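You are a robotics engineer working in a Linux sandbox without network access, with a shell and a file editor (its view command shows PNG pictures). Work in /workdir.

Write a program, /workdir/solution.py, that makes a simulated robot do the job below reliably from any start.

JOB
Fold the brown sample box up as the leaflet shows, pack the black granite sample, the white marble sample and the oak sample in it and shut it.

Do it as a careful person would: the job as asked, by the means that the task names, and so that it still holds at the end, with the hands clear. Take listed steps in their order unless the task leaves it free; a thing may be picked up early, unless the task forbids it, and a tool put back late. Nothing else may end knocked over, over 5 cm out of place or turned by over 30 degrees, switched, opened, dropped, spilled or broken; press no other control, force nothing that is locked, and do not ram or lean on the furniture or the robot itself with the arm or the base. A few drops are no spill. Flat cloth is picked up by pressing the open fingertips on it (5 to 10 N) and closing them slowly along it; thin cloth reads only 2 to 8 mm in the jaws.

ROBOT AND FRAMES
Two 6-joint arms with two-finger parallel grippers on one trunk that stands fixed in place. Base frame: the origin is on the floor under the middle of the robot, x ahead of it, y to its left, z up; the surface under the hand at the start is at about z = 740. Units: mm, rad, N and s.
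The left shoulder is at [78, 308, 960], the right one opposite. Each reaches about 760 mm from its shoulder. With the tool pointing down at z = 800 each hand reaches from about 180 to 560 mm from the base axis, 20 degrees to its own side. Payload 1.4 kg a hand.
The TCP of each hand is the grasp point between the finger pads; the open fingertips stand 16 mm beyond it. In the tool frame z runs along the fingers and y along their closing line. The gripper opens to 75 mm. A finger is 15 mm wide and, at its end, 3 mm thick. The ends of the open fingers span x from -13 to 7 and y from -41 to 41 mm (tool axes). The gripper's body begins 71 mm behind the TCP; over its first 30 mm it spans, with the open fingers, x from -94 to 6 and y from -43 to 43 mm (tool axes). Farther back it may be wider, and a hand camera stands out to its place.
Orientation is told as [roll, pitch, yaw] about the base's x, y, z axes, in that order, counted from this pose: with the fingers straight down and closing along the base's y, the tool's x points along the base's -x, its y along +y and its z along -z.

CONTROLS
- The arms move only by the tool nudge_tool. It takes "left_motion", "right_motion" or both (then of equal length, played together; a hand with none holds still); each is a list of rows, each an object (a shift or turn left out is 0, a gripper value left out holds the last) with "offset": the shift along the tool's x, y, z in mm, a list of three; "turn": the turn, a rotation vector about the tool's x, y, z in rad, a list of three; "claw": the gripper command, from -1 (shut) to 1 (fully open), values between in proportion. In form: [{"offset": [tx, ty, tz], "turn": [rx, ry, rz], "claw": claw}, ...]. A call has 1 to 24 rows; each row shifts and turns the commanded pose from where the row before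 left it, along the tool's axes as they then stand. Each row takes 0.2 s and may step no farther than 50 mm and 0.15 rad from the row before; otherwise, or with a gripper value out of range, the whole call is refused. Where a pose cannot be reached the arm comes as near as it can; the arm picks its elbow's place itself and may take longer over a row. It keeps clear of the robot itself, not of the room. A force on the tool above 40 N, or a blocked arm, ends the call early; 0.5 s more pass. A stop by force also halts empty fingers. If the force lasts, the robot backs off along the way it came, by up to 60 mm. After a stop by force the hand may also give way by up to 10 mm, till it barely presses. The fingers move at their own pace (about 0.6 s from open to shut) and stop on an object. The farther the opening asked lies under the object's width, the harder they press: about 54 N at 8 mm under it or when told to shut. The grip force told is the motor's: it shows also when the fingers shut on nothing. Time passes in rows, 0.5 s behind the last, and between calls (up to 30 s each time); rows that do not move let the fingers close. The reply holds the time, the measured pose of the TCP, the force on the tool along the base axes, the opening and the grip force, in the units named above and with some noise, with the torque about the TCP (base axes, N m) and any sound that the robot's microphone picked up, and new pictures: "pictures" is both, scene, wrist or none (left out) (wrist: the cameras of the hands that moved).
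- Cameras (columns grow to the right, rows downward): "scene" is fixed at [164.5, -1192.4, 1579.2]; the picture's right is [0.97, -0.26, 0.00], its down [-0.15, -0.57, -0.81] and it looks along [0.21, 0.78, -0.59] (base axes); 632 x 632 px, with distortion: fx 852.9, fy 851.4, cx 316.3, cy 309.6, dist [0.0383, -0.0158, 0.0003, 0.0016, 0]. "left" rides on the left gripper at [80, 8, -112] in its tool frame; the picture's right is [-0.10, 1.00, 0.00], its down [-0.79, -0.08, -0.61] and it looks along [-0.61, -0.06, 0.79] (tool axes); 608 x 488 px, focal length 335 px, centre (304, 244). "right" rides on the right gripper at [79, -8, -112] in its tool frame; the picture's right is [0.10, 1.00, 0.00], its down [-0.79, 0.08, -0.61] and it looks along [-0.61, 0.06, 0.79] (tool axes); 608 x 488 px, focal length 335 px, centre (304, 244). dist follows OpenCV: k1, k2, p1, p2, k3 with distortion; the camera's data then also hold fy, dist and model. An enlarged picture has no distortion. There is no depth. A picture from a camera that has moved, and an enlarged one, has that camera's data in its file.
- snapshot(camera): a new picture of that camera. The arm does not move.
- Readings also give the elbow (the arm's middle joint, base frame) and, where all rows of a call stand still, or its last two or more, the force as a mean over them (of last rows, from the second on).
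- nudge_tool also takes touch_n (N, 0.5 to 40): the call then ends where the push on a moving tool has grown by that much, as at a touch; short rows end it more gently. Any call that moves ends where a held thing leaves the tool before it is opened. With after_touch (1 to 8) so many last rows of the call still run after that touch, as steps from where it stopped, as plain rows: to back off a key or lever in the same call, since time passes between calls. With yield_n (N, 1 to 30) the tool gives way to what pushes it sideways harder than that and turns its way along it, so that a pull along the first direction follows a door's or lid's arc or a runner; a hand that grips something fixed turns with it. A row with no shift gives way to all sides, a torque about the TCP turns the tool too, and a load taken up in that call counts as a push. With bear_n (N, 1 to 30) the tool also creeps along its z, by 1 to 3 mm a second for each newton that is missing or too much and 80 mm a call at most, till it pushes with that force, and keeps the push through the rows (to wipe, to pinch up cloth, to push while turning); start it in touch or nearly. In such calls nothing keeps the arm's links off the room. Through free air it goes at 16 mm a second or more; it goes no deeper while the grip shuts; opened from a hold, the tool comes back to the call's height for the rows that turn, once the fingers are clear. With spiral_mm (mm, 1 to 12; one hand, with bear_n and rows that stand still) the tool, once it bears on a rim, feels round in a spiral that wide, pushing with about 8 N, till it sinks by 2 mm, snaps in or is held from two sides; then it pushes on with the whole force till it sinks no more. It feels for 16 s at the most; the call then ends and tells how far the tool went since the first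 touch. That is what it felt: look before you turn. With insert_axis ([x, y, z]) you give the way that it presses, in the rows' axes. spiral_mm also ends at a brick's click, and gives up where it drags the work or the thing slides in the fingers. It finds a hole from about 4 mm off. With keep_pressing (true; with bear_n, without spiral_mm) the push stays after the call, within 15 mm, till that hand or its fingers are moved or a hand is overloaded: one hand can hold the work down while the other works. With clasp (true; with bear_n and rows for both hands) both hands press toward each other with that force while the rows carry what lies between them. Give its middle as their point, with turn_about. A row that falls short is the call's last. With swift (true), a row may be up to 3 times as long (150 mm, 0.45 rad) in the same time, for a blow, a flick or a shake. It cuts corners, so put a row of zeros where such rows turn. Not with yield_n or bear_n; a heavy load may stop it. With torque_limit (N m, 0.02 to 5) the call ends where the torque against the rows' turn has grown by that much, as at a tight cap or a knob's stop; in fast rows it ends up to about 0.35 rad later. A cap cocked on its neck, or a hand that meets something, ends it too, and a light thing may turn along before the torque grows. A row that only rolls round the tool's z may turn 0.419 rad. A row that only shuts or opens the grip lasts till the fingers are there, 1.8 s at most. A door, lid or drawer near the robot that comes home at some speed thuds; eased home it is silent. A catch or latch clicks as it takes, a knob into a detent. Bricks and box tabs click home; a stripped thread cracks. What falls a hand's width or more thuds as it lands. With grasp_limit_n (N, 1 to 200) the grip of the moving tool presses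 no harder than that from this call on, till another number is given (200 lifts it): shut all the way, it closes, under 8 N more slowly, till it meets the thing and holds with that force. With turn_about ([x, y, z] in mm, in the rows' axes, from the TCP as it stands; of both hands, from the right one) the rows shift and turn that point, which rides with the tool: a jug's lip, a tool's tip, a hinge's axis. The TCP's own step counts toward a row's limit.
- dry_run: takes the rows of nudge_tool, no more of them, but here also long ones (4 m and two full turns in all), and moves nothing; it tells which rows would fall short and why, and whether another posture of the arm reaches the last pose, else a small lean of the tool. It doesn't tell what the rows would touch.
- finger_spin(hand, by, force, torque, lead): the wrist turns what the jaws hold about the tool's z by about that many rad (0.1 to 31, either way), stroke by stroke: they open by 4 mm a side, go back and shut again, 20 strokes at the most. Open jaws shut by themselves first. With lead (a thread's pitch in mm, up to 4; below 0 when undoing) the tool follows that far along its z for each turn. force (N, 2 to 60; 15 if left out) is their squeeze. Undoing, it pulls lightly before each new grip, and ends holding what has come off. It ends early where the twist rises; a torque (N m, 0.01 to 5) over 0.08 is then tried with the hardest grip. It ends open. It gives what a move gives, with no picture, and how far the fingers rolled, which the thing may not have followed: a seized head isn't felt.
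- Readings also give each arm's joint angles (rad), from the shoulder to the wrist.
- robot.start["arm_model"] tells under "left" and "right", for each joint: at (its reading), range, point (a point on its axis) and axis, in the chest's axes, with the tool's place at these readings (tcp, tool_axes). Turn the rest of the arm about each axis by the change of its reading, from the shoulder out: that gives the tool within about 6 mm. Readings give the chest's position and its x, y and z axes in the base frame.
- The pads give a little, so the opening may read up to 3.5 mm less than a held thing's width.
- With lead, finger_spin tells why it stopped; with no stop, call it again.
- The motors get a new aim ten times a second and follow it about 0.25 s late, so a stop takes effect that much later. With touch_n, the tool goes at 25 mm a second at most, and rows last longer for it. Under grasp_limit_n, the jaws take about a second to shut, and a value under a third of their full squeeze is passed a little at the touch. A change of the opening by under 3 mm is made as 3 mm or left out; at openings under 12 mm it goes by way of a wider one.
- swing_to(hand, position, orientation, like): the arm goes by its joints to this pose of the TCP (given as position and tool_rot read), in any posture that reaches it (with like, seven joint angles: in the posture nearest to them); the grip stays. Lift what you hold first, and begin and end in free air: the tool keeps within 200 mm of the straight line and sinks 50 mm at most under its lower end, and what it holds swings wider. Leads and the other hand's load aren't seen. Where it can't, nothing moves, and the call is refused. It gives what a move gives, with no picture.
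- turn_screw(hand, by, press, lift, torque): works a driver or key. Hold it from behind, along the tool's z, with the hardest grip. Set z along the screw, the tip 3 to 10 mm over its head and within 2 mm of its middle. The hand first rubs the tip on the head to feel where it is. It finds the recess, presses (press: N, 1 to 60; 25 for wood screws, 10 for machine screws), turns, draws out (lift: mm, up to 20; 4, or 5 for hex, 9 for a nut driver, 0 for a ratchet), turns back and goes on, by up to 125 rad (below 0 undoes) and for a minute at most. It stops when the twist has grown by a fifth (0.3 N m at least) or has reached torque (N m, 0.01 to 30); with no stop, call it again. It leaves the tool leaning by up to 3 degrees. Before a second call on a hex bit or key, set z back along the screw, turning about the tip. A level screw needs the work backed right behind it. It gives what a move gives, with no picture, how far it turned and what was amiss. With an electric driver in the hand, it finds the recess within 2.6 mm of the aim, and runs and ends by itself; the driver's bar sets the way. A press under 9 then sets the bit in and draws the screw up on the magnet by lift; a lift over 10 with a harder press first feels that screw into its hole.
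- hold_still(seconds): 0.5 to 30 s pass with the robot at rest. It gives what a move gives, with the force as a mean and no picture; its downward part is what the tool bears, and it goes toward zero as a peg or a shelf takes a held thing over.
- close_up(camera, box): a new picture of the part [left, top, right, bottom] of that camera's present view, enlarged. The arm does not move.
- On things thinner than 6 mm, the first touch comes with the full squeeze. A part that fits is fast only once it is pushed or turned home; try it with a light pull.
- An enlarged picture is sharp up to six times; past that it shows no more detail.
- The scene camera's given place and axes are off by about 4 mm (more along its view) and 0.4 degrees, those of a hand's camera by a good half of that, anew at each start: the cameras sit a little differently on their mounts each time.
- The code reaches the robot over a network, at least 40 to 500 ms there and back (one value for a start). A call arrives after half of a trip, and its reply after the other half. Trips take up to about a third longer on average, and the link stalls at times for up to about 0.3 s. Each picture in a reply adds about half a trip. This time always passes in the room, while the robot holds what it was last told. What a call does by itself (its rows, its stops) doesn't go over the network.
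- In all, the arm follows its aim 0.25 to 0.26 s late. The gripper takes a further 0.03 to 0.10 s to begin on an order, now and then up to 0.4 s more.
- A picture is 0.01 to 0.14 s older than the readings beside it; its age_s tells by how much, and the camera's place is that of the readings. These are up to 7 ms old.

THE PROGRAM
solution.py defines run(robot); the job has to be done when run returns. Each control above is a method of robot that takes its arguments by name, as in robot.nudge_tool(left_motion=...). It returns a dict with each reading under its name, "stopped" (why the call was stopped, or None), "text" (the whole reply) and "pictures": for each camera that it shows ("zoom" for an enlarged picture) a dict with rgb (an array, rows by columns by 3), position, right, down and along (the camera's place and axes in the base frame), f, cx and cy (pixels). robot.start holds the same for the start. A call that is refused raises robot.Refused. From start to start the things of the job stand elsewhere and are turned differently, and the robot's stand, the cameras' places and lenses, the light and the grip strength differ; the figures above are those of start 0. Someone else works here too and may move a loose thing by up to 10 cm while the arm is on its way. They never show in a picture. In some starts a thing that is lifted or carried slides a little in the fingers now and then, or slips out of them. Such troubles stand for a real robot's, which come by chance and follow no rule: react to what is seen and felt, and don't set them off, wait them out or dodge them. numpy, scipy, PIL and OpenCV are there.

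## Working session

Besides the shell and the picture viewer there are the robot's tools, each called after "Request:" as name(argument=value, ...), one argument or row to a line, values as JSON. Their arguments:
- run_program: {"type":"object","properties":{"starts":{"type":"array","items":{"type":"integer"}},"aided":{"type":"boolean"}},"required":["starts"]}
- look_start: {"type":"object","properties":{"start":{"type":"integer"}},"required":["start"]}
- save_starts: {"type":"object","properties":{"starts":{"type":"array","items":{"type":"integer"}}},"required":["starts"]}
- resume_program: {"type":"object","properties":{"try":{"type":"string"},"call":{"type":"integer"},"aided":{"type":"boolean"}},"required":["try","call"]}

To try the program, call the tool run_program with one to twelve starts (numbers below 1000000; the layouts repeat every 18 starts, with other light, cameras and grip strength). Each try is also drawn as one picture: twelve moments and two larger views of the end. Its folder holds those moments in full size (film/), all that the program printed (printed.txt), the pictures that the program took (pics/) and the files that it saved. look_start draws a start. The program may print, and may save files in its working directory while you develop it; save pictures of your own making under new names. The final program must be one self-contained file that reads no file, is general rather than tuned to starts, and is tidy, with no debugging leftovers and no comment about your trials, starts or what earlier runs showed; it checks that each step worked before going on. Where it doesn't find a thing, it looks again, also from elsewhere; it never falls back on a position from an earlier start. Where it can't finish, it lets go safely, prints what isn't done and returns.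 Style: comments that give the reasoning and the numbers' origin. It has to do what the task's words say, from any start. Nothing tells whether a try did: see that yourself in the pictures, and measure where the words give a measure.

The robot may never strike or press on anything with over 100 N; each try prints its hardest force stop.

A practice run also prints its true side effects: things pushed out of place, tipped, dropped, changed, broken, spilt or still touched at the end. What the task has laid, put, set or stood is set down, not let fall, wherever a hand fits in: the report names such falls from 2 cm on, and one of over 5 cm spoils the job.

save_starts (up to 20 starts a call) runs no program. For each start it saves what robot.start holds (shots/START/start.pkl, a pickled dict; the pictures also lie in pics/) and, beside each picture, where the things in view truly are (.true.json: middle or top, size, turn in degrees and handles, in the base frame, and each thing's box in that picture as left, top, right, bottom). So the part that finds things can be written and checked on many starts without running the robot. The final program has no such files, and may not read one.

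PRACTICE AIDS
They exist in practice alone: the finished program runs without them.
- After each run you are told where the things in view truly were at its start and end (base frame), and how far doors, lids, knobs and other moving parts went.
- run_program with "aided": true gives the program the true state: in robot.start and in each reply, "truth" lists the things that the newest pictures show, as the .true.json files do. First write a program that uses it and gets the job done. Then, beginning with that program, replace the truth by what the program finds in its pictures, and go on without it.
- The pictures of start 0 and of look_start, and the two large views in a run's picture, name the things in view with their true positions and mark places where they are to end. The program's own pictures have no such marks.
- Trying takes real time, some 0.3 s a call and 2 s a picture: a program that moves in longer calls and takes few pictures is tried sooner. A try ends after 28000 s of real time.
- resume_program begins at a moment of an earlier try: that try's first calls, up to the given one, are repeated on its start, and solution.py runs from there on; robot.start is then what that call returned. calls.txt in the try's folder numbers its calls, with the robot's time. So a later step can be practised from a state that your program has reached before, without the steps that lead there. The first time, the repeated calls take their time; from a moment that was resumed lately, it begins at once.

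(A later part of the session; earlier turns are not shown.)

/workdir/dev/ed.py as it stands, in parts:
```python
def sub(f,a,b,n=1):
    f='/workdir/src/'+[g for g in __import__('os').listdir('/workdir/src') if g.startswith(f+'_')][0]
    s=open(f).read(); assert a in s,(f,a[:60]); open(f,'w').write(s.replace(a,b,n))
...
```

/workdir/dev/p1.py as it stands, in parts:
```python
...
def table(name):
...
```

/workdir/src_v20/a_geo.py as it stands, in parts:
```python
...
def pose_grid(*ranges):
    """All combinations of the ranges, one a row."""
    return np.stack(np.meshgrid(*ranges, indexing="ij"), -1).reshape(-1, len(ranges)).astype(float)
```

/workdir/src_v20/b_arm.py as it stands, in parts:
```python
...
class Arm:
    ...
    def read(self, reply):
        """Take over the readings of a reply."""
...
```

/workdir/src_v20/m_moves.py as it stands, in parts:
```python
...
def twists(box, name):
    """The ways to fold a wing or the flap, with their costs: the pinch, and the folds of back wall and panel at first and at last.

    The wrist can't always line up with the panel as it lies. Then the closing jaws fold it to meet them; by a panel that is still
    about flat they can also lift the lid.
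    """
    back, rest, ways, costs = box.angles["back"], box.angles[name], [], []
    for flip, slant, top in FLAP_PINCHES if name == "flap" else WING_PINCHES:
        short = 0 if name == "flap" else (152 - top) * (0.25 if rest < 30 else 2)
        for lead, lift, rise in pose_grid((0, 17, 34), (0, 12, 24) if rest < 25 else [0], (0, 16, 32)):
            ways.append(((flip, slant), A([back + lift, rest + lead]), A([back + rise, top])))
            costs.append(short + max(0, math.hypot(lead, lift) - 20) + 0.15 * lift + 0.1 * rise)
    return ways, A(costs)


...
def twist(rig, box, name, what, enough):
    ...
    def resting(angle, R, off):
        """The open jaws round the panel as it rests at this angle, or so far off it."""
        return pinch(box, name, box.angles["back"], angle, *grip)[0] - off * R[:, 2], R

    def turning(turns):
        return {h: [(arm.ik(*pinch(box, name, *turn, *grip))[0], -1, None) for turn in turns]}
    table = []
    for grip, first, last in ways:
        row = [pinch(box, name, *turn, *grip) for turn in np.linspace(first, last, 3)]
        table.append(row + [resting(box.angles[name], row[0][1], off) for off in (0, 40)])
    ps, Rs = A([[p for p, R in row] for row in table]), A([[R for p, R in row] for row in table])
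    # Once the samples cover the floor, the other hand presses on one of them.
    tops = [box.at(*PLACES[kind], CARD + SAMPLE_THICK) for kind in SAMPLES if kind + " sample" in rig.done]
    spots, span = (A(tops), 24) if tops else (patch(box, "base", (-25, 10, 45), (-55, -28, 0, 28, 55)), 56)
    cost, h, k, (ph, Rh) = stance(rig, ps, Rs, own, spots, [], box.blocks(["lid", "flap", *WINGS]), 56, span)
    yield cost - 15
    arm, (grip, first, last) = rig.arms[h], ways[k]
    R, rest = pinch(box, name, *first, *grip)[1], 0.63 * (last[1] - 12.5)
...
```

```bash
cd /workdir && cat src/w_flow.py src/l_site.py && cat dev/tw3.py dev/ed.py
```

```text
# ---------------------------------------------------------------- the job
def look_round(rig, aside):
    """Find the blank from on high and calibrate the arms on it. Gives the high views and all views, if they agree."""
    high = {}
    for h in HANDS[::-1]:
        arm = rig.arms[h]
        arm.cal, arm.cast = 0 * arm.cal, 0 * arm.cast
        high[h] = high_views(rig, h, aside)
        if not high[h]:
            return None
        arm.cast = colour_cast(high[h])
        for view in high[h]:
            view.place()
    overview = high["left"] + high["right"]
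    box = find_blank(overview)
    if box is None:
        return None
    views = overview + [view for h in HANDS for view in close_views(rig, h, box, high[h])]
    for rough in (True, False):
        box, fitting = calibrate(rig, views, box, rough)
    rig.box = box
    return (overview, views) if all(sum(view.arm.name == h for view in fitting) >= 7 for h in HANDS) else None


def survey(rig):
    """Find the blank, the leaflet, the free part of the table and the samples; a sample not found here is sought when it is its
    turn.
    """
    found = next(filter(None, (look_round(rig, aside) for aside in (0, -15, 15, -35))), None)
    if not found:
        raise Failed("the flat box isn't to be seen")
    overview, views = found
    rig.leaflet = find_leaflet(views)
    map_table(rig, views, rig.box)
    rig.lost_at = rig.box.o
    for kind in SAMPLES:
        places = around(rig.lost_at, 280) if rig.samples else GRID[(rig.clear < 20) & (rig.firm > -50)][::2, :2]
        pose = find_sample(overview, kind, places) if len(places) else None
        if pose is not None:
            rig.samples[kind], rig.lost_at = pose, A([*pose[:2], TABLE])


def open_steps(rig):
    """What is still to do, in the leaflet's order: (what, where it can be done, the move and its arguments)."""
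    # The ears stop a side wall at 138 degrees; held there for 12 s, it rests at about 81.
    steps = [(side, stroke_job(side), stroke, side, 160, 12, 79) for side in SIDES]
    steps += [(ear, EARS_JOB, fold_ear, ear) for ear in EARS]
    steps += [("upright near side", upright_job("near side"), set_upright, "near side")]
    # A first bend in the top of the front wall lifts the inner wall's edge enough for a fingertip.
    steps += [("top", stroke_job("top"), stroke, "top", 90, 1, 12.5)]
    steps += [("upright far side", upright_job("far side"), set_upright, "far side")]
    steps = [step for step in steps if "back ear" in step[0]] if rig.clicked else steps + [("front wall", ROLL_JOB, roll_front)]
    # A slight bend in the flap gives a hold on the lid.
    steps += [("flap", stroke_job("flap"), stroke, "flap", 90, 1, 22), ("inspection", anywhere, inspect), ("back wall", LID_JOB, raise_lid)]
    # The wings must rest square to go down inside the side walls. The flap is only half folded: its spring against the front wall
    # is what holds the lid shut.
    steps += [(wing, twist_job(rig.box, wing), twist, wing, wing, 85) for wing in WINGS]
    steps += [("flap in", lambda *at: LID_JOB(*at) + pack_job()(*at), twist, "flap", "flap in", 35)]
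    steps += [(kind + " sample", pack_job(), pack, kind) for kind in SAMPLES]
    # The full box is moved only if it has been pushed well off its place.
    steps += [("lid", lambda *at: np.maximum(0, LID_JOB(*at) - 35), shut_lid)]
    done = rig.done | {"upright " + side for side in SIDES if rig.box.angles[side] > 78.5}
    return [step for step in steps if step[0] not in done]


def do_step(rig, steps, moves):
    """The first of the steps, or the move of the box that it needs first. Tells whether it was such a move."""
    what, where, move, *arguments = steps[0]
    box, stuck = rig.box, rig.setbacks % 4 == 3 and not moves
    doing, goal = move(rig, box, *arguments), box.pose
    cost = next(doing)
    # The box is moved if its place is poor or the step keeps failing there, twice in a row at most, but not for a sample's sake.
    if (where(rig, box.pose[None])[0] > 10 or cost > 45 or stuck) and moves < 2 and move != pack:
        later = list(dict.fromkeys(step[1] for step in steps if step[1] != anywhere))[1:4]
        goal = site(rig, box, where, lambda b: next(move(rig, b, *arguments)), later, max(box.angles.values()) > 65, stuck)
    shifting = (goal != box.pose).any()
    if shifting:
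        doing = carry(rig, box, goal)
        cost = next(doing)
    if cost > AWKWARD * (1 + rig.setbacks / 2):
        raise Failed("it is out of reach")
    next(doing, None)
    return shifting


def let_go(rig):
    """Take the push off a hand before its jaws open, or a finger that slips off would strike the table; then draw it back.

    The robot's guard cuts short even a standstill of a hand that is too near the other one. So the higher hand goes first and
    makes room, and only a failure to draw back counts.
    """
    blocks = rig.box.blocks() if rig.box else []
    for h, arm in rig.arms.items():
        if not arm.synced:
            rig.anchor(h)
    for h, arm in sorted(rig.arms.items(), key=lambda item: -item[1].height()):
        busy = arm.height() < 70 or arm.grip > 5 and 1 < arm.width < 8 or any(distance(arm.tip()[None], 0, *part) < 20 for part in blocks)
        if busy:
            with contextlib.suppress(Failed):
                rig.play({h: [(arm.ik(*arm.true())[0], claw_of(min(75, arm.width)), None)]}, rest=2)
            with contextlib.suppress(Failed):
                rig.play({h: [(arm.aim, claw_of(min(75, arm.width + 22)), None)]}, rest=2, grasp_limit_n=200)
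            p, R = arm.true(arm.aim)
            if arm.height() < 70:
                withdraw(rig, h, 120)
            else:
                rig.go(h, *above(arm, p - 45 * R[:, 2], R, 0))
        if rig.gap(h, arm.aim, arm.width, fixed=False) < 15:
            with contextlib.suppress(Failed):
                park(rig, h, blocks)


PATIENCE = 12  # tries of one step without any gain


def work(rig):
    """Do the open steps one by one. After a mishap, let go and look at the box before anything else."""
    upset, moves, setbacks, furthest = False, 0, collections.Counter(), collections.Counter()
    while steps := open_steps(rig):
        what = steps[0][0]
        rig.setbacks = setbacks[what]
        if rig.setbacks == PATIENCE:
            raise Failed("%d tries in a row failed" % PATIENCE)
        try:
            if upset:
                let_go(rig)
                look(rig, rig.box, rig.loose, HANDS)
                upset = False
                continue
            if do_step(rig, steps, moves):
                moves += 1
                continue
        except Moved:
            pass
        except (Failed, ValueError, cv2.error) as trouble:  # the last two: a fit or a plan that finds nothing to work on
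            print("%s: %s" % (what, trouble))
            upset = True
        gained = what in rig.done or rig.box.angles.get(what, 0) > furthest[what] + 6
        if gained:
            furthest[what] = rig.box.angles.get(what, 0)
        setbacks[what], moves = 0 if gained else setbacks[what] + 1, 0
        if what in rig.done:
            rig.shy = 0


def finish(rig):
    """Let go and take both hands clear of the table."""
    for _ in range(3):
        try:
            let_go(rig)
            for h in HANDS:
                park(rig, h, rig.box.blocks() if rig.box else [])
            return
        except Failed as trouble:
            print("drawing back: %s" % trouble)


def run(robot):
    rig = Rig(robot)
    try:
        survey(rig)
        work(rig)
        print("The box is folded, packed and shut.")
    except Exception as trouble:  # whatever it was, the hands must not stay on the box
        undone = [step[0] for step in open_steps(rig)] if rig.box else ["all of it"]
        print("Gave up: %s. Not done: %s." % (trouble, ", ".join(undone)))
    finish(rig)


# ---------------------------------------------------------------- where to work
# The arms can't work all round the box, so it is slid to where each fold can be made. A job gives the cost of such places.
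def footprint(box):
    """Points every 30 mm round all panels."""
    return np.vstack([np.linspace(box.on(name, *a), box.on(name, *b), 2 + int(np.linalg.norm(b - a) / 30))[1:]
                      for name, panel in PANELS.items() for a, b in zip(panel.outline, np.roll(panel.outline, 1, 0))])


def job(hands, table, own, feet, press=0):
    """What a job costs for a stack of poses of the box. table: for each way to do it, the tool's poses in the box's frame."""
    def cost(rig, poses):
        if len(poses) * len(table) > 20000:  # in parts, to spare memory
            return np.concatenate([cost(rig, part) for part in np.array_split(poses, 2)])
        p = placed(poses, A([[p for p, R in row] for row in table]))
        R = np.einsum("bij,okjl->bokil", rots(EZ, poses[:, 2]), A([[R for p, R in row] for row in table]))
        best = np.full(len(poses), 500.0)
        for h in hands:
            q, room = rig.arms[h].ik(p, R)
            rough = own + 400 * np.maximum(0, 0.2 - room).max(-1)
            fair = np.nonzero(rough < np.minimum(70, rough.min(1, keepdims=True) + 15))
            np.minimum.at(best, fair[0], own[fair[1]] + strain(rig, h, q[fair], room[fair], 70, press=press).max(-1))
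        return best + 3 * np.maximum(0, 15 - look_up(rig.firm, placed(poses, feet)).min(1))
    return cost


def anywhere(rig, poses):
    return np.zeros(len(poses))


def stroke_job(name):
    o, Rp = Box([0, 0, 0]).frames[name]
    e = Rp[:, 0]
    options = [(v, tilt, flip) for v in (-15, 15) for tilt in (-10, 0, 10) for flip in (1, -1)]
    table = [[(o + v * Rp[:, 1] - 20 * e + flip * R[:, 1] * w / 2 + 2 * EZ, R)
              for R, w in ((leaning(e, 4, tilt, flip), 75), (leaning(e, -42, tilt, flip), 50))] for v, tilt, flip in options]
    return job(HANDS, table, A([0.9 * abs(tilt) for v, tilt, flip in options]), A([o - 35 * e, o - 10 * e]), 20)


def upright_job(side):
    box = Box([0, 0, 0], {side: 80})
    table = [[(p + lift * EZ, R) for lift in (0, 55)] for p, R in (wall_grip(box, side, -3, *grip) for grip in GRIPS)]
    return job(HANDS, table, A([0.3 * abs(tilt) for v, tilt, flip in GRIPS]), A([[0, 0, TABLE]]))


def pack_job():
    options = [(tilt * flip, flip) for tilt in (0, -20) for flip in (1, -1)]
    table = [[(A([*place, TABLE + z]), leaning(EY, 0, *o)) for place, z in zip(PLACES.values(), (10, 80, 80))] for o in options]
    return job(["left"], table, A([0.5 * abs(tilt) for tilt, flip in options]), A([[0, 0, TABLE]]))


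def both_hands(x, y, turn, skew=(0, 0)):
    """A job for two hands: the ranges of the box's pose in which stance() finds room for both arms."""
    def cost(rig, poses):
        lo, hi = A([x, y, turn]).T
        skewed = poses - np.outer((poses[:, :2] - [350, 0]) @ skew, EZ)
        feet = placed(poses, pose_grid((-65, 65), (-80, 80), [TABLE]))
        return (np.abs(skewed - np.clip(skewed, lo, hi)) @ [1, 1, 3] + 0.07 * np.maximum(0, -80 - poses[:, 1])
                + 3 * np.maximum(0, 10 - look_up(rig.firm, feet).min(1)))
    return cost


def either(first, second_best):
    return lambda rig, poses: np.minimum(first(rig, poses), second_best(rig, poses) + 20)


# Ranges of x, y and turn; the range of the turn shifts with x and y by the last two numbers (degrees a mm).
EARS_JOB = both_hands((350, 390), (-205, 30), (-11, -4), (0, 0.035))
ROLL_JOB = either(both_hands((285, 400), (-160, 60), (4, 9), (0.26, -0.04)),
                  both_hands((275, 375), (-235, -100), (12, 19), (0.08, 0)))
LID_JOB = both_hands((320, 430), (-200, 75), (0, 12))


def site(rig, box, job, effort, later, turn, elsewhere):
    """The pose of the box, not far from its present one, from which a job (and if cheaply, the later ones) is best done.

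    On its way the box stays on the table and clear of other things. effort gives the exact cost of the move for a box; turn tells
    whether the box can be turned; elsewhere asks for a change of place.
    """
    edge = footprint(Box([0, 0, 0], box.angles))
    now = look_up(rig.clear, placed(box.pose[None], edge)).min()

    def ranked(d):
        d = np.vstack([np.zeros(3), d if turn else d[d[:, 2] == 0]])
        cost = 0.03 * np.linalg.norm(d * [1, 1, 3], axis=1) + 8 * d.any(1) + 40 * elsewhere * (np.linalg.norm(d * [1, 1, 3], axis=1) < 30)
        for t in (1, 0.75, 0.5, 0.25):
            way = placed(box.pose + t * d, edge)
            cost = cost + 3 * np.maximum(0, 50 - look_up(rig.firm, way.mean(1)))
            cost = cost + 2 * np.maximum(0, (15 if t == 1 else min(now, 8)) - look_up(rig.clear, way).min(1)) * d.any(1)
            d, cost = d[cost < cost.min() + 60], cost[cost < cost.min() + 60]
        for weight, limit, each in [(1, 500, job)] + [(0.3, 30, each) for each in later]:
            cost = cost + weight * np.minimum(each(rig, box.pose + d), limit)
            keep = np.argsort(cost)[:600]
            d, cost = d[keep], cost[keep]
        return d, cost
    coarse = ranked(pose_grid(range(-180, 181, 20), range(-360, 361, 30), np.arange(-90, 91, 7.5)))[0]
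    fine = coarse[:4, None] + pose_grid((-10, 0, 10), range(-20, 21, 10), (-2.5, 0, 2.5))
    tried = []
    for d, cost in zip(*ranked(np.vstack([coarse[:200], *fine]))):
        if len(tried) == 20 or tried and cost > min(tried)[0]:
            break
        if all(np.linalg.norm((d - before) * [1, 1, 4]) > 22 for total, *before in tried):
            tried.append((cost + max(0, effort(Box(box.pose + d, box.angles)) - 30), *d))
    return box.pose + min(tried)[1:]
__name__='x'
exec(open('/workdir/dev/tw.py').read())
import resource
def log(*a): print(*a)
_st=stance
def stance(*a,**k):
    r=_st(*a,**k); global K; K=r; return r
for run in [r for pat in sys.argv[1:] for r in runs(pat)]:
    try: rig,n=ck(run,'far wing' if '085' in run else 'black sample')
    except Exception: continue
    rig.done-={'flap in'}; rig.setbacks=0; rig.shy=0
    box=rig.box.folded({'far wing':0,'near wing':0,'flap':20}|eval(os.environ.get('ANG','{}'))); print(run[-3:],int(run[-3:])%18,box.pose)
    for name in (*WINGS,'flap'):
        for _ in range(3):
            rig.box=box; t=time.time()
            where=twist_job(box,name) if name!='flap' else (lambda *at: LID_JOB(*at) + pack_job()(*at))
            c=next(twist(rig,box,name,name,0)); w=where(rig,box.pose[None])[0]; s='   %-4s w%3.0f c%3.0f'%(name[:4],w,c)
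            if w>10 or c>45:
                later=[twist_job(box,'near wing')]*(name=='far wing')+[LID_JOB,pack_job()]
                box=Box(site(rig,box,where,lambda b:next(twist(rig,b,name,name,0)),later,True,False),box.angles)
                c=next(twist(rig,box,name,name,0)); s+=' -> %s w%.0f c%.0f'%(box.pose.round().astype(int).tolist(),where(rig,box.pose[None])[0],c)
            way=twists(box,name)[0][K[2]]; print(s,K[1][0],*[np.round(x).astype(int).tolist() for x in way],flush=True)
            box=box.folded({name:0.63*(way[2][1]-12.5)})
            if box.angles[name]>85 or name=='flap': break
print('MB',resource.getrusage(resource.RUSAGE_SELF).ru_maxrss//1024)
def sub(f,a,b,n=1):
    f='/workdir/src/'+[g for g in __import__('os').listdir('/workdir/src') if g.startswith(f+'_')][0]
    s=open(f).read(); assert a in s,(f,a[:60]); open(f,'w').write(s.replace(a,b,n))
def cut(f,a,b,new):
    """replace from a up to (not incl.) b; b None = end of the def/class starting at a"""
    import re
    f='/workdir/src/'+[g for g in __import__('os').listdir('/workdir/src') if g.startswith(f+'_')][0]
    s=open(f).read(); i=s.index(a)
    if b is None:
        m=re.search(r'\n\n\n',s[i:]); j=i+m.start()+1 if m else len(s)
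    else: j=s.index(b,i)
    open(f,'w').write(s[:i]+new+s[j:])
import textwrap, os, re
W=130
def _f(f): return '/workdir/src/'+[g for g in os.listdir('/workdir/src') if g.startswith(f+'_')][0]
def note(f,anchor,text,nth=0):
    """comment before the nth line that holds anchor"""
    L=open(_f(f)).read().split('\n'); I=[i for i,l in enumerate(L) if anchor in l]; assert len(I)>nth,(f,anchor)
    i=I[nth]; ind=re.match(' *',L[i])[0]
    L[i:i]=[x for p in text.split('\n') for x in textwrap.wrap(p,W,initial_indent=ind+'# ',subsequent_indent=ind+'# ',break_on_hyphens=False)]
    open(_f(f),'w').write('\n'.join(L))
def doc(f,anchor,text):
    """set the docstring of a def/class"""
    L=open(_f(f)).read().split('\n'); I=[i for i,l in enumerate(L) if l.strip().startswith(anchor)]; assert I,(f,anchor)
    i=I[0]; ind=re.match(' *',L[i])[0]+'    '; j=i+1
    if L[j].strip().startswith('"""'):
        while not (L[j].rstrip().endswith('"""') and (j>i+1 or len(L[j].strip())>3)): j+=1
        j+=1
    elif L[j].strip()=='pass': j+=1
    P=text.split('\n')
    if len(P)==1 and len(ind+text)+6<=W+4: new=[ind+'"""'+text+'"""']
    else:
        new=textwrap.wrap('"""'+P[0],W,initial_indent=ind,subsequent_indent=ind,break_on_hyphens=False)
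        for p in P[1:]: new+=['']+textwrap.wrap(p,W,initial_indent=ind,subsequent_indent=ind,break_on_hyphens=False)
        new+=[ind+'"""']
    L[i+1:j]=new; open(_f(f),'w').write('\n'.join(L))
```

```bash
cd /workdir && (OMP_NUM_THREADS=1 timeout 500 python3 dev/tw3.py '085_start15[0124]' > /tmp/before.txt 2>&1 &) ; sleep 5; python3 - <<'E'
exec(open('dev/ed.py').read())
sub('m','pose_grid((0, 17, 34), (0, 12, 24) if rest < 25 else [0], (0, 16, 32))','pose_grid((0, 17, 34), (0, 12, 24)[:2 + (flip > 0)] if rest < 25 else [0], (0, 16, 32))')
sub('m','for turn in np.linspace(first, last, 3)]\n        table.append','for turn in np.linspace(first, last, 4)]\n        table.append')
E
cat dev/tw.py | head -20; OMP_NUM_THREADS=1 timeout 500 python3 dev/tw3.py '085_start15[0124]' > /tmp/after.txt 2>&1; cat /tmp/before.txt; echo; cat /tmp/after.txt
```

```text
exec(open('/workdir/dev/lib.py').read())
import re
def ck(run,what='black sample'):
    n=[int(re.search(r'call (\d+)',l)[1]) for l in open(run+'/log.txt') if l.startswith('STEP '+what)]
    return ckpt(run+'/c%04d.pkl'%n[0]),n[0]
def wing_grip(b,name,straight,tau):
    o,Rp=b.frames[name]; u,w=Rp[:,0],Rp[:,2]; t=b.frames['lid'][1][:,0]
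    z=-(cosd(tau)*t+sind(tau)*u); x=straight*(sind(tau)*t-cosd(tau)*u)
    return o+(21+6.4*cosd(tau))*u+(77-34-6.4*sind(tau))*t, np.c_[x,cross(z,x),z]
if __name__=='__main__':
  rig,_=ck(runs('080_*')[0]); print(np.degrees(rig.arms['right'].lim).T)
  for run in runs('080_*'):
    rig,n=ck(run); box=rig.box.folded({'far wing':0,'near wing':0,'flap':28})
    print(run[-3:],n,box.pose,brief({k:box.angles[k] for k in('back','lid')}))
    if run!=runs('080_*')[1] and run!=runs('080_*')[2]: continue
    for name in WINGS:
        for straight,taus in((1,(10,20,30,45)),(-1,(50,65,80))):
            for tau in taus:
                for beta in (38,55,75):
                    cs=[]
150 6 [ 377.6 -148.5    2.9]
   far  w 11 c 21 -> [378, -149, 3] w11 c21 r [1, -8] [65, 0] [57, 94]
   far  w  0 c 36 r [-1, 55] [41, 85] [41, 152]
   near w  1 c 45 -> [388, -129, 5] w0 c14 r [-1, 45] [41, 17] [41, 110]
   near w 41 c 34 -> [378, -109, 0] w1 c10 r [1, 20] [41, 95] [57, 152]
   flap w502 c -6 -> [358, -99, -2] w32 c-4 r [-1, 90] [41, 20] [41, 88]
151 7 [ 325.4 -192.3    8.2]
   far  w 10 c 45 -> [335, -172, 3] w5 c19 r [1, -8] [64, 0] [72, 94]
   far  w  0 c  5 r [-1, 55] [40, 85] [40, 152]
   near w  0 c 16 r [-1, 45] [40, 17] [40, 110]
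   near w 38 c 47 -> [335, -132, -2] w1 c10 r [1, 20] [40, 95] [40, 152]
   flap w509 c-10 -> [305, -112, 1] w32 c-10 r [-1, 90] [40, 37] [40, 88]
152 8 [324.7 -66.4   0.6]
   far  w  0 c  3 r [1, -8] [50, 0] [54, 94]
   far  w  0 c 11 r [-1, 55] [38, 85] [38, 152]
   near w 12 c510 -> [285, -96, 23] w0 c6 r [-1, 45] [38, 17] [38, 110]
   near w 52 c 64 -> [325, -66, 3] w0 c-3 r [1, 20] [38, 78] [38, 152]
   flap w 10 c -5 r [-1, 90] [38, 20] [38, 88]
154 10 [ 323.4 -142.8    8.4]
   far  w  5 c 20 r [1, -8] [58, 0] [66, 94]
   far  w  0 c  4 r [-1, 55] [34, 85] [34, 152]
   near w  0 c 38 r [-1, 45] [34, 34] [34, 110]
   near w485 c 74 -> [323, -83, 3] w0 c4 r [1, 30] [34, 95] [50, 152]
   flap w 10 c-11 -> [323, -83, 3] w10 c-11 r [-1, 90] [34, 20] [34, 88]
MB 288

150 6 [ 377.6 -148.5    2.9]
   far  w 11 c 21 -> [378, -149, 3] w11 c21 r [1, -8] [65, 0] [57, 94]
   far  w  0 c 38 r [-1, 55] [41, 85] [41, 152]
   near w  0 c 45 -> [378, -119, 10] w0 c0 r [-1, 45] [41, 17] [41, 110]
   near w 56 c 44 -> [378, -109, -2] w1 c4 r [1, 20] [41, 95] [41, 152]
   flap w508 c -6 -> [358, -99, -2] w32 c-4 r [-1, 90] [41, 20] [41, 88]
151 7 [ 325.4 -192.3    8.2]
   far  w 10 c 45 -> [335, -172, 3] w5 c19 r [1, -8] [64, 0] [72, 94]
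   far  w  0 c  8 r [-1, 55] [40, 85] [40, 152]
   near w  0 c145 -> [345, -152, 6] w0 c18 r [-1, 45] [40, 17] [40, 110]
   near w 49 c 58 -> [295, -112, -2] w0 c6 r [1, 20] [40, 95] [40, 152]
   flap w 43 c-10 -> [295, -112, -2] w43 c-10 r [-1, 90] [40, 20] [40, 88]
152 8 [324.7 -66.4   0.6]
   far  w  0 c  3 r [1, -8] [50, 0] [54, 94]
   far  w  0 c 11 r [-1, 55] [38, 85] [38, 152]
   near w 12 c643 -> [265, -96, 31] w0 c8 r [-1, 45] [38, 17] [38, 110]
   near w485 c 71 -> [325, -66, 3] w0 c-3 r [1, 20] [38, 78] [38, 152]
   flap w 10 c -5 r [-1, 90] [38, 20] [38, 88]
154 10 [ 323.4 -142.8    8.4]
   far  w  5 c 20 r [1, -8] [58, 0] [66, 94]
   far  w  0 c  6 r [-1, 55] [34, 85] [34, 152]
   near w  0 c 38 r [-1, 45] [34, 34] [34, 110]
   near w485 c 74 -> [323, -83, 3] w0 c4 r [1, 30] [34, 95] [50, 152]
   flap w 10 c-11 -> [323, -83, 3] w10 c-11 r [-1, 90] [34, 20] [34, 88]
MB 288
```

```bash
cd /workdir && grep -h "twist " runs/086*/log.txt | sed 's/^.*twist/twist/' | awk '{print $2,$3,$4,$5,$6,$7}' | sort | uniq -c | sort -rn | head -50; grep -n "twist\|isn't in the jaws" runs/086_start171*/log.txt
```

```text
      2 near wing right (1, 20) [62.1
      2 near wing right (-1, 45) [37.5
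      2 far wing right (1, -8) [39.1
      2 far wing right (-1, 55) [36.7
      1 near wing right (1, 30) [39.
      1 near wing right (1, 30) [38.9
      1 near wing right (1, 30) [37.5
      1 near wing right (1, 30) [34.8
      1 near wing right (1, 30) [26.7
      1 near wing right (1, 20) [61.9
      1 near wing right (1, 20) [61.6
      1 near wing right (1, 20) [41.4
      1 near wing right (1, 20) [40.6
      1 near wing right (1, 20) [39.4
      1 near wing right (1, 20) [37.9
      1 near wing right (1, 20) [37.1
      1 near wing right (1, 10) [62.2
      1 near wing right (1, 10) [62.1
      1 near wing right (1, 10) [61.7
      1 near wing right (1, 10) [61.4
      1 near wing right (-1, 45) [63.4
      1 near wing right (-1, 45) [62.2
      1 near wing right (-1, 45) [62.1
      1 near wing right (-1, 45) [61.3
      1 near wing right (-1, 45) [39.6
      1 near wing right (-1, 45) [39.
      1 near wing right (-1, 45) [38.9
      1 near wing right (-1, 45) [37.4
      1 near wing right (-1, 45) [36.9
      1 near wing right (-1, 45) [29.4
      1 flap right (-1, 90) [42.4 29.7]
      1 flap right (-1, 90) [41.4 28.1]
      1 flap right (-1, 90) [40.3 28.1]
      1 flap right (-1, 90) [39.7 23.5]
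      1 flap right (-1, 90) [39.1 13.2]
      1 flap right (-1, 90) [36.9 26.1]
      1 flap right (-1, 90) [36.8 24.6]
      1 flap right (-1, 90) [26.3 30.3]
      1 flap right (-1, 110) [41.6 27.7]
      1 flap right (-1, 110) [40.5 24.8]
      1 flap right (-1, 110) [38.9 34.
      1 flap right (-1, 110) [36.9 14.3]
      1 far wing right (1, 20) [39.3
      1 far wing right (1, 20) [39.2
      1 far wing right (1, 20) [36.7
      1 far wing right (1, 0) [40.7
      1 far wing right (1, 0) [39.3
      1 far wing right (1, 0) [36.4
      1 far wing right (1, -8) [64.5
      1 far wing right (1, -8) [63.
361:    twist far wing right (1, -8) [49.7  0. ] [37.7 94. ]
381:    twist far wing right (-1, 55) [37.5 85.9] [ 37.5 152. ]
401:    twist near wing right (-1, 45) [63.4 34. ] [ 39.4 110. ]
411:  FAILED Failed("the near wing isn't in the jaws") ['do_step', 'twist']
419:    twist near wing right (-1, 45) [62.1 34. ] [ 38.1 110. ]
429:  FAILED Failed("the near wing isn't in the jaws") ['do_step', 'twist']
437:    twist near wing right (-1, 45) [62.2 34. ] [ 38.2 110. ]
447:  FAILED Failed("the near wing isn't in the jaws") ['do_step', 'twist']
479:    twist near wing right (-1, 45) [39.  17.1] [ 39. 110.]
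514:    twist near wing right (1, 20) [37.9 76.6] [ 37.9 152. ]
535:    twist flap right (-1, 90) [39.1 13.2] [39.1 88. ]
```

```bash
cd /workdir && cat src/g_room.py src/k_stance.py
```

```text
# ---------------------------------------------------------------- the table and what stands on it
# A map of the table's plane, wider than the arms reach.
CELL, CORNER, CELLS = 10.0, A([-200.0, -900.0]), (110, 160)
GRID = np.stack([*np.meshgrid(*(CORNER[i] + CELL * np.arange(CELLS[i]) for i in (0, 1)), indexing="ij"), np.full(CELLS, TABLE)], -1)


def depth_map(inside):
    """How far each cell of the table's plane lies inside a region (below 0: outside)."""
    a, b = (cv2.distanceTransform(m.astype(np.uint8), cv2.DIST_L2, 5) for m in (inside, ~inside))
    return CELL * (a - b - 0.5 * np.sign(a - b))


def look_up(field, P):
    return map_coordinates(field, np.moveaxis((P[..., :2] - CORNER) / CELL, -1, 0), order=1, mode="nearest")


def rectangle(half_x, half_y, step):
    """Points round a rectangle about the origin, and their outward normals."""
    P, N = [], []
    for axis, (along, across) in enumerate(((half_x, half_y), (half_y, half_x))):
        for side in (1, -1):
            normal = side * np.eye(3)[1 - axis]
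            for t in np.linspace(-0.8, 0.8, round(2 * along / step)):
                P.append(t * along * np.eye(3)[axis] + across * normal)
                N.append(normal)
    return A(P), A(N)


def colour_field(view, kind):
    """+1 where a picture has the colour of a kind of thing, -1 where it hasn't, 0 where it can't tell."""
    light = view.light / np.percentile(view.light[view.open > 0], 70)
    if kind == "oak":
        # Oak is warmer than the card and than the pale board under the samples; so is card in deep shade.
        return np.clip((view.warmth - 0.73) / 0.08, -1, light > 0.5) * view.open
    grey, dark = (np.abs(view.warmth) < 0.25) & ~view.table, light < 0.6
    return np.where(grey, 2.0 * dark - 1 if kind == "black" else ~dark, -1) * view.open


def find_leaflet(views):
    """Blocks for the leaflet: a white board, 420 mm wide, that leans back from its foot to a height of 265 mm."""
    P, N = rectangle(80, 210, 10)
    lean = Ry(-64)
    P, N = (P[N[:, 0] < 1] + 80 * EX) @ lean.T + TABLE * EZ, N[N[:, 0] < 1] @ lean.T
    pose, score = search([(view, colour_field(view, "white"), P, N) for view in views],
                         pose_grid(range(300, 900, 30), range(-600, 601, 30), range(-60, 61, 10)), 28, 200)
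    foot, R = A([*pose[:2], TABLE]), Rz(pose[2])
    return [block(foot + R @ lean @ [150, 0, -50], [150, 210, 50], R @ lean)] if score > len(P) else []


SAMPLES = ("black", "white", "oak")
SAMPLE_HALF, SAMPLE_THICK, BOARD = (30, 25), 20, 12  # tiles of 60 x 50 x 20 mm on a board 12 mm thick


def level_sample(fields, places, foot):
    """The pose of a level sample that best fits pairs of a view and its colour field, near one of the places (x, y; 14 mm apart)."""
    P, N = rectangle(*SAMPLE_HALF, 6)
    edges = np.vstack([P + foot * EZ, P + (foot + SAMPLE_THICK) * EZ])
    return search([(*pair, edges, np.vstack([N, N])) for pair in fields],
                  np.vstack([np.c_[places, np.full(len(places), turn)] for turn in range(0, 180, 30)]), 11, 45)[0]


def find_sample(views, kind, places, foot=TABLE + BOARD):
    """Pose of a level sample near one of the places, or None."""
    P, N = rectangle(*SAMPLE_HALF, 6)
    low, top = P + foot * EZ, P + (foot + SAMPLE_THICK) * EZ
    fields = [(view, colour_field(view, kind)) for view in views]
    pose = level_sample(fields, places, foot)
    # It counts as found if a ring just inside its edge has its colour and a ring outside has not.
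    rings = placed(pose[None], A([top - 6 * N, (low + top) / 2 + 16 * N]))[0]
    in_sight = sum(view.at(view.open, rings).mean(1) for view in views)
    inside, outside = sum(view.at(field, rings).mean(1) for view, field in fields) / (in_sight + 1e-6)
    return pose if in_sight[0] > 0.6 and inside > 0.4 and outside < -0.3 else None


SAMPLE_CORNERS = pose_grid((-1, 1), (-1, 1), (-1, 1)) * [*SAMPLE_HALF, SAMPLE_THICK / 2]


def find_fallen(rig, views, kind, near):
    """Middle and axes of a sample that may lie any way up within 220 mm of a spot, or None. It is fitted to its silhouettes."""
    fields = [colour_field(view, kind).astype(np.float32) for view in views]
    for view, field in zip(views, fields):
        for centre, half, R in rig.leaflet:
            # The leaflet's drawings have all three colours. Only what is ahead of the camera can be projected.
            face = centre + pose_grid(np.linspace(-1, 1, 12), np.linspace(-1, 1, 12), [1]) * half @ R.T
            face = face[(face - view.p) @ view.R[:, 2] > 30]
            if len(face):
                cv2.fillConvexPoly(field, cv2.convexHull(view.project(face).astype(np.int32)), 0)
    own, foreign = [np.maximum(field, 0) for field in fields], [np.maximum(-field, 0) for field in fields]

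    def covered(images, corners):
        """The sum of each image over the silhouette of these corners, and the silhouette's area, in square mm."""
        sums = np.zeros((len(views), 2))
        for view, image, out in zip(views, images, sums):
            pixels = view.project(corners).astype(np.int32)
            (u0, v0), (u1, v1) = np.maximum(0, [pixels.min(0), pixels.max(0) + 1])
            part = image[v0:v1, u0:u1]
            if part.size:
                mask = cv2.fillConvexPoly(np.zeros(part.shape, np.uint8), cv2.convexHull(pixels - [u0, v0]), 1) > 0
                out += A([part[mask].sum(), mask.sum()]) * ((corners.mean(0) - view.p) @ view.R[:, 2] / view.f) ** 2
        return sums.T

    def merit(middle, R):
        # Walls may hide a part of it and throw their brown on its sides, so another colour counts little there.
        corners = middle + SAMPLE_CORNERS @ R.T
        top = corners[SAMPLE_CORNERS[:, 2] * math.copysign(1, R[2, 2]) > 0]
        fit = covered(own, corners) - 0.1 * covered(foreign, corners) - 0.3 * covered(foreign, top)
        return fit[0].mean() - 300 * np.linalg.norm(R[2, :2])  # lying flat is likelier, by a tenth of its face

    def climb(middle, R):
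        best = -math.inf
        for step in np.geomspace(10, 0.7, 500):
            R1 = rv(rig.rng.normal(0, step / 30, 3)) @ R
            middle1 = np.maximum(middle + rig.rng.normal(0, step / 2, 3), [-np.inf, -np.inf, TABLE - 2 + (SAMPLE_CORNERS @ R1[2]).max()])
            score = merit(middle1, R1)
            if score > best:
                best, middle, R = score, middle1, R1
        return best, middle, R
    turns = [np.eye(3), Rx(45), Rx(-45), Ry(45), Ry(-45), Rx(90), Ry(90)]
    fits = []
    for height in (10, 30):
        x, y, turn = level_sample(list(zip(views, fields)), around(near, 224), TABLE + height - SAMPLE_THICK / 2)
        fits += [climb(A([x, y, TABLE + height]), Rz(turn) @ R) for R in turns]
    score, middle, R = max(fits, key=lambda fit: fit[0])
    # Two pictures must show its colour within the silhouette, and little of it all round.
    inside, area = covered(own, middle + SAMPLE_CORNERS @ R.T)
    all_round = covered(own, middle + (SAMPLE_CORNERS + 12 * np.sign(SAMPLE_CORNERS)) @ R.T)[0]
    return (middle, R) if (inside > 0.3 * area).sum() > 1 and all_round.sum() < 1.5 * inside.sum() else None


def around(centre, radius):
    """Places (x, y) for level_sample() within a circle."""
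    places = pose_grid(*[np.arange(-radius, radius + 1, 14)] * 2)
    return centre[:2] + places[np.linalg.norm(places, axis=1) <= radius]


def map_table(rig, views, box):
    """Where the table is firm (within its edges) and where it is clear of other things."""
    def morph(mask, how, size):
        return cv2.morphologyEx(mask.astype(np.uint8), how, np.ones((size, size), np.uint8))
    # Glare turns the table pure white, so such pixels tell nothing.
    seen = sum(view.at((view.open > 0) & (view.table | (view.light < 259)), GRID).astype(int) for view in views)
    bare = sum(view.at(view.table, GRID).astype(int) for view in views) > 0.3 * seen
    blank = np.zeros(CELLS, np.uint8)
    for name, panel in PANELS.items():
        corners = A([box.on(name, *corner)[1::-1] for corner in panel.outline])
        cv2.fillPoly(blank, [np.round((corners - CORNER[::-1]) / CELL).astype(np.int32)], 1)
    beside = morph(blank, cv2.MORPH_DILATE, 3) == 0
    # The near edge is the straight line that best parts table from floor.
    x, y = GRID[..., 0], GRID[..., 1]
    votes = np.where(bare, 1, -1) * (seen > 0) * beside * (np.abs(y) < 600)
    bare &= max((x > at + slope * y for at, slope in pose_grid(range(350, -1, -10), np.arange(-0.2, 0.21, 0.02))),
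                key=lambda side: votes[side].sum())
    # The table is the patch that the blank lies on. It is convex, so what is missing from it is hidden by a thing.
    patches = morph(morph(bare, cv2.MORPH_OPEN, 2) * bare | blank, cv2.MORPH_CLOSE, 3)
    labels = cv2.connectedComponents(morph(patches, cv2.MORPH_OPEN, 3))[1]
    bare = labels == np.bincount(labels[blank > 0]).argmax()
    firm = np.zeros_like(blank)
    cv2.fillConvexPoly(firm, cv2.convexHull(np.argwhere(bare & beside)[:, ::-1].astype(np.int32)), 1)
    rig.firm = depth_map(firm > 0)
    rig.clear = depth_map(morph(firm * ~bare * (x > 180), cv2.MORPH_OPEN, 5) == 0)


# ---------------------------------------------------------------- choosing how to stand
# Points along the four edges of the shut fingers from the tips up (measured in close-ups).
SHUT_FINGERS = A([(x, side * np.interp(d, [0, 26, 65], [3, 6.3, 20]), -d)
                  for d in np.arange(0, 50, 0.5) for x in (6.5, -6.2 - 0.87 * d) for side in (1, -1)])


def lowest(R):
    """How far the middle of the fingertips stands over their lowest corner."""
    return 6.4 * np.abs(R[..., 2, 0]) + 3 * np.abs(R[..., 2, 1])


def against(box, name, u, v, R):
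    """Where the shut fingertips are when they lie behind (u, v) of a panel and touch its outer face or its edge."""
    panel = PANELS[name]
    P = SHUT_FINGERS @ np.swapaxes(R, -1, -2) @ box.frames[name][1] + [u, v, 0]
    behind = (P[..., 0] <= panel.length) & (P[..., 1] >= panel.lo[1]) & (P[..., 1] <= panel.hi[1])
    return box.on(name, u, v, -CARD / 2) - (P[..., 2] * behind).max(-1)[..., None] * box.frames[name][1][:, 2]


def strain(rig, h, q, room, width, blocks=(), near=(), press=0):
    """Cost of arm postures: joints near their limits, a nearly straight elbow, and little room to the body, the table and the
    panels.

    All costs are on one scale, on which a degree of needless tilt counts about 0.5. They rise steeply where a move would fail.
    """
    floor = block([0, 0, TABLE - 50], [2000, 2000, 50])
    gap = np.minimum(rig.gap(h, q, width, (), blocks), rig.gap(h, q, width, (), [floor, *near], fingers=False))
    if press:
        gap = np.minimum(gap, rig.gap(h, rig.arms[h].pressing(q, press), width, ()) + 5)
    return (400 * np.maximum(0, 0.2 - room) + 2000 * np.maximum(0, 0.03 - room) + 70 * np.maximum(0, 1 - q[..., 2])
            + 2 * np.maximum(0, 15 - gap) + 20 * np.maximum(0, 3 - gap))


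AWKWARD = 100  # a move that costs more is out of reach


def whim(rig, n):
    """A little chance in the costs of n options, which grows with each setback: what has failed is then tried another way."""
    return 5 * min(rig.setbacks, 4) * rig.rng.uniform(0, 1, n)


def stance(rig, path, tools, own, spots, blocks, near, width=0.0, hold_width=60.0):
    """Choose the hand that works, which of the ways (path and tools, with their own costs) it takes, and where and how the other holds.

    blocks are kept clear of the working fingers too, near only of the rest of that hand.
    """
    spot, turn, tilt = pose_grid(range(len(spots)), range(0, 360, 15), (-30, -15, 0, 15, 30)).T
    Rh = rots(EZ, turn) @ rots(EY, tilt) @ DOWN
    ph = spots[spot.astype(int)] + lowest(Rh)[:, None] * EZ
    # The holding fingers stand 30 mm to either side: card that overhangs the table would tip up under them.
    footing = 4 * np.maximum(0, 50 - look_up(rig.firm, ph)) + 2 * np.maximum(0, 65 - look_up(rig.clear, ph))
    own, best = own + whim(rig, len(own)), (math.inf,)
    for h in HANDS:
        arm, mate = rig.arms[h], rig.arms[other(h)]
        q, room = arm.ik(path, tools)
        ways = np.argsort(own + 400 * np.maximum(0, 0.2 - room.min(1)))[:80]
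        q, cost = q[ways], own[ways] + strain(rig, h, q[ways], room[ways], width, blocks, near).max(1)
        qh, room = mate.ik(ph, Rh)
        holds = np.flatnonzero(room >= min(0.1, room.max()))
        hold = strain(rig, mate.name, qh[holds], room[holds], hold_width, [*blocks, *near], press=16)
        hold = hold + (footing + 0.3 * np.abs(tilt))[holds]
        qh = A([qh[holds], mate.pressing(qh[holds], 16)])
        for i in np.argsort(cost)[:40]:
            fair, crowded = np.flatnonzero(cost[i] + hold < best[0]), np.zeros(len(holds))
            for posture in q[i]:
                if len(fair):
                    gap = rig.gap(mate.name, qh[:, fair], hold_width, [(posture, width)], fixed=False).min(0)
                    crowded[fair] = np.maximum(crowded[fair], 0.5 * np.maximum(0, 40 - gap) + 20 * np.maximum(0, 10 - gap))
                    fair = fair[cost[i] + hold[fair] + crowded[fair] < best[0]]
            if len(fair):
                k = fair[np.argmin((hold + crowded)[fair])]
                best = cost[i] + hold[k] + crowded[k], h, ways[i], (ph[holds[k]], Rh[holds[k]])
    return best


def patch(box, name, us, vs):
    """Places on a flat panel for the holding hand."""
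    return A([box.on(name, u, v, CARD / 2) for u in us for v in vs])


def leaning(e, lean, tilt, flip):
    """Jaws closing along e; the tool's top leans toward e by lean, and about e by tilt."""
    return rv(cross(EZ, e) * math.radians(lean)) @ rv(e * math.radians(tilt)) @ np.c_[cross(e * flip, -EZ), e * flip, -EZ]


def choose(rig, options, poses, cost, width, blocks=(), near=(), hands=HANDS, press=0, lift=0):
    """The cost, the hand, the option and the postures that strain an arm least. poses and cost are functions of an option.

    With lift, the hand must also be able to stand that high over the first and the last pose.
    """
    table = [poses(*option) for option in options]
    p, R = A([[p for p, R in row] for row in table]), A([[R for p, R in row] for row in table])
    if lift:
        p, R = np.concatenate([p, p[:, [0, -1]] + lift * EZ], 1), np.concatenate([R, R[:, [0, -1]]], 1)
    own, best = A([cost(*option) for option in options]) + whim(rig, len(options)), None
    for h in hands:
        q, room = rig.arms[h].ik(p, R)
        total = own + strain(rig, h, q, room, width, blocks, near, press).max(1)
        if best is None or total.min() < best[0]:
            best = total.min(), h, options[total.argmin()], q[total.argmin()]
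    return best
```

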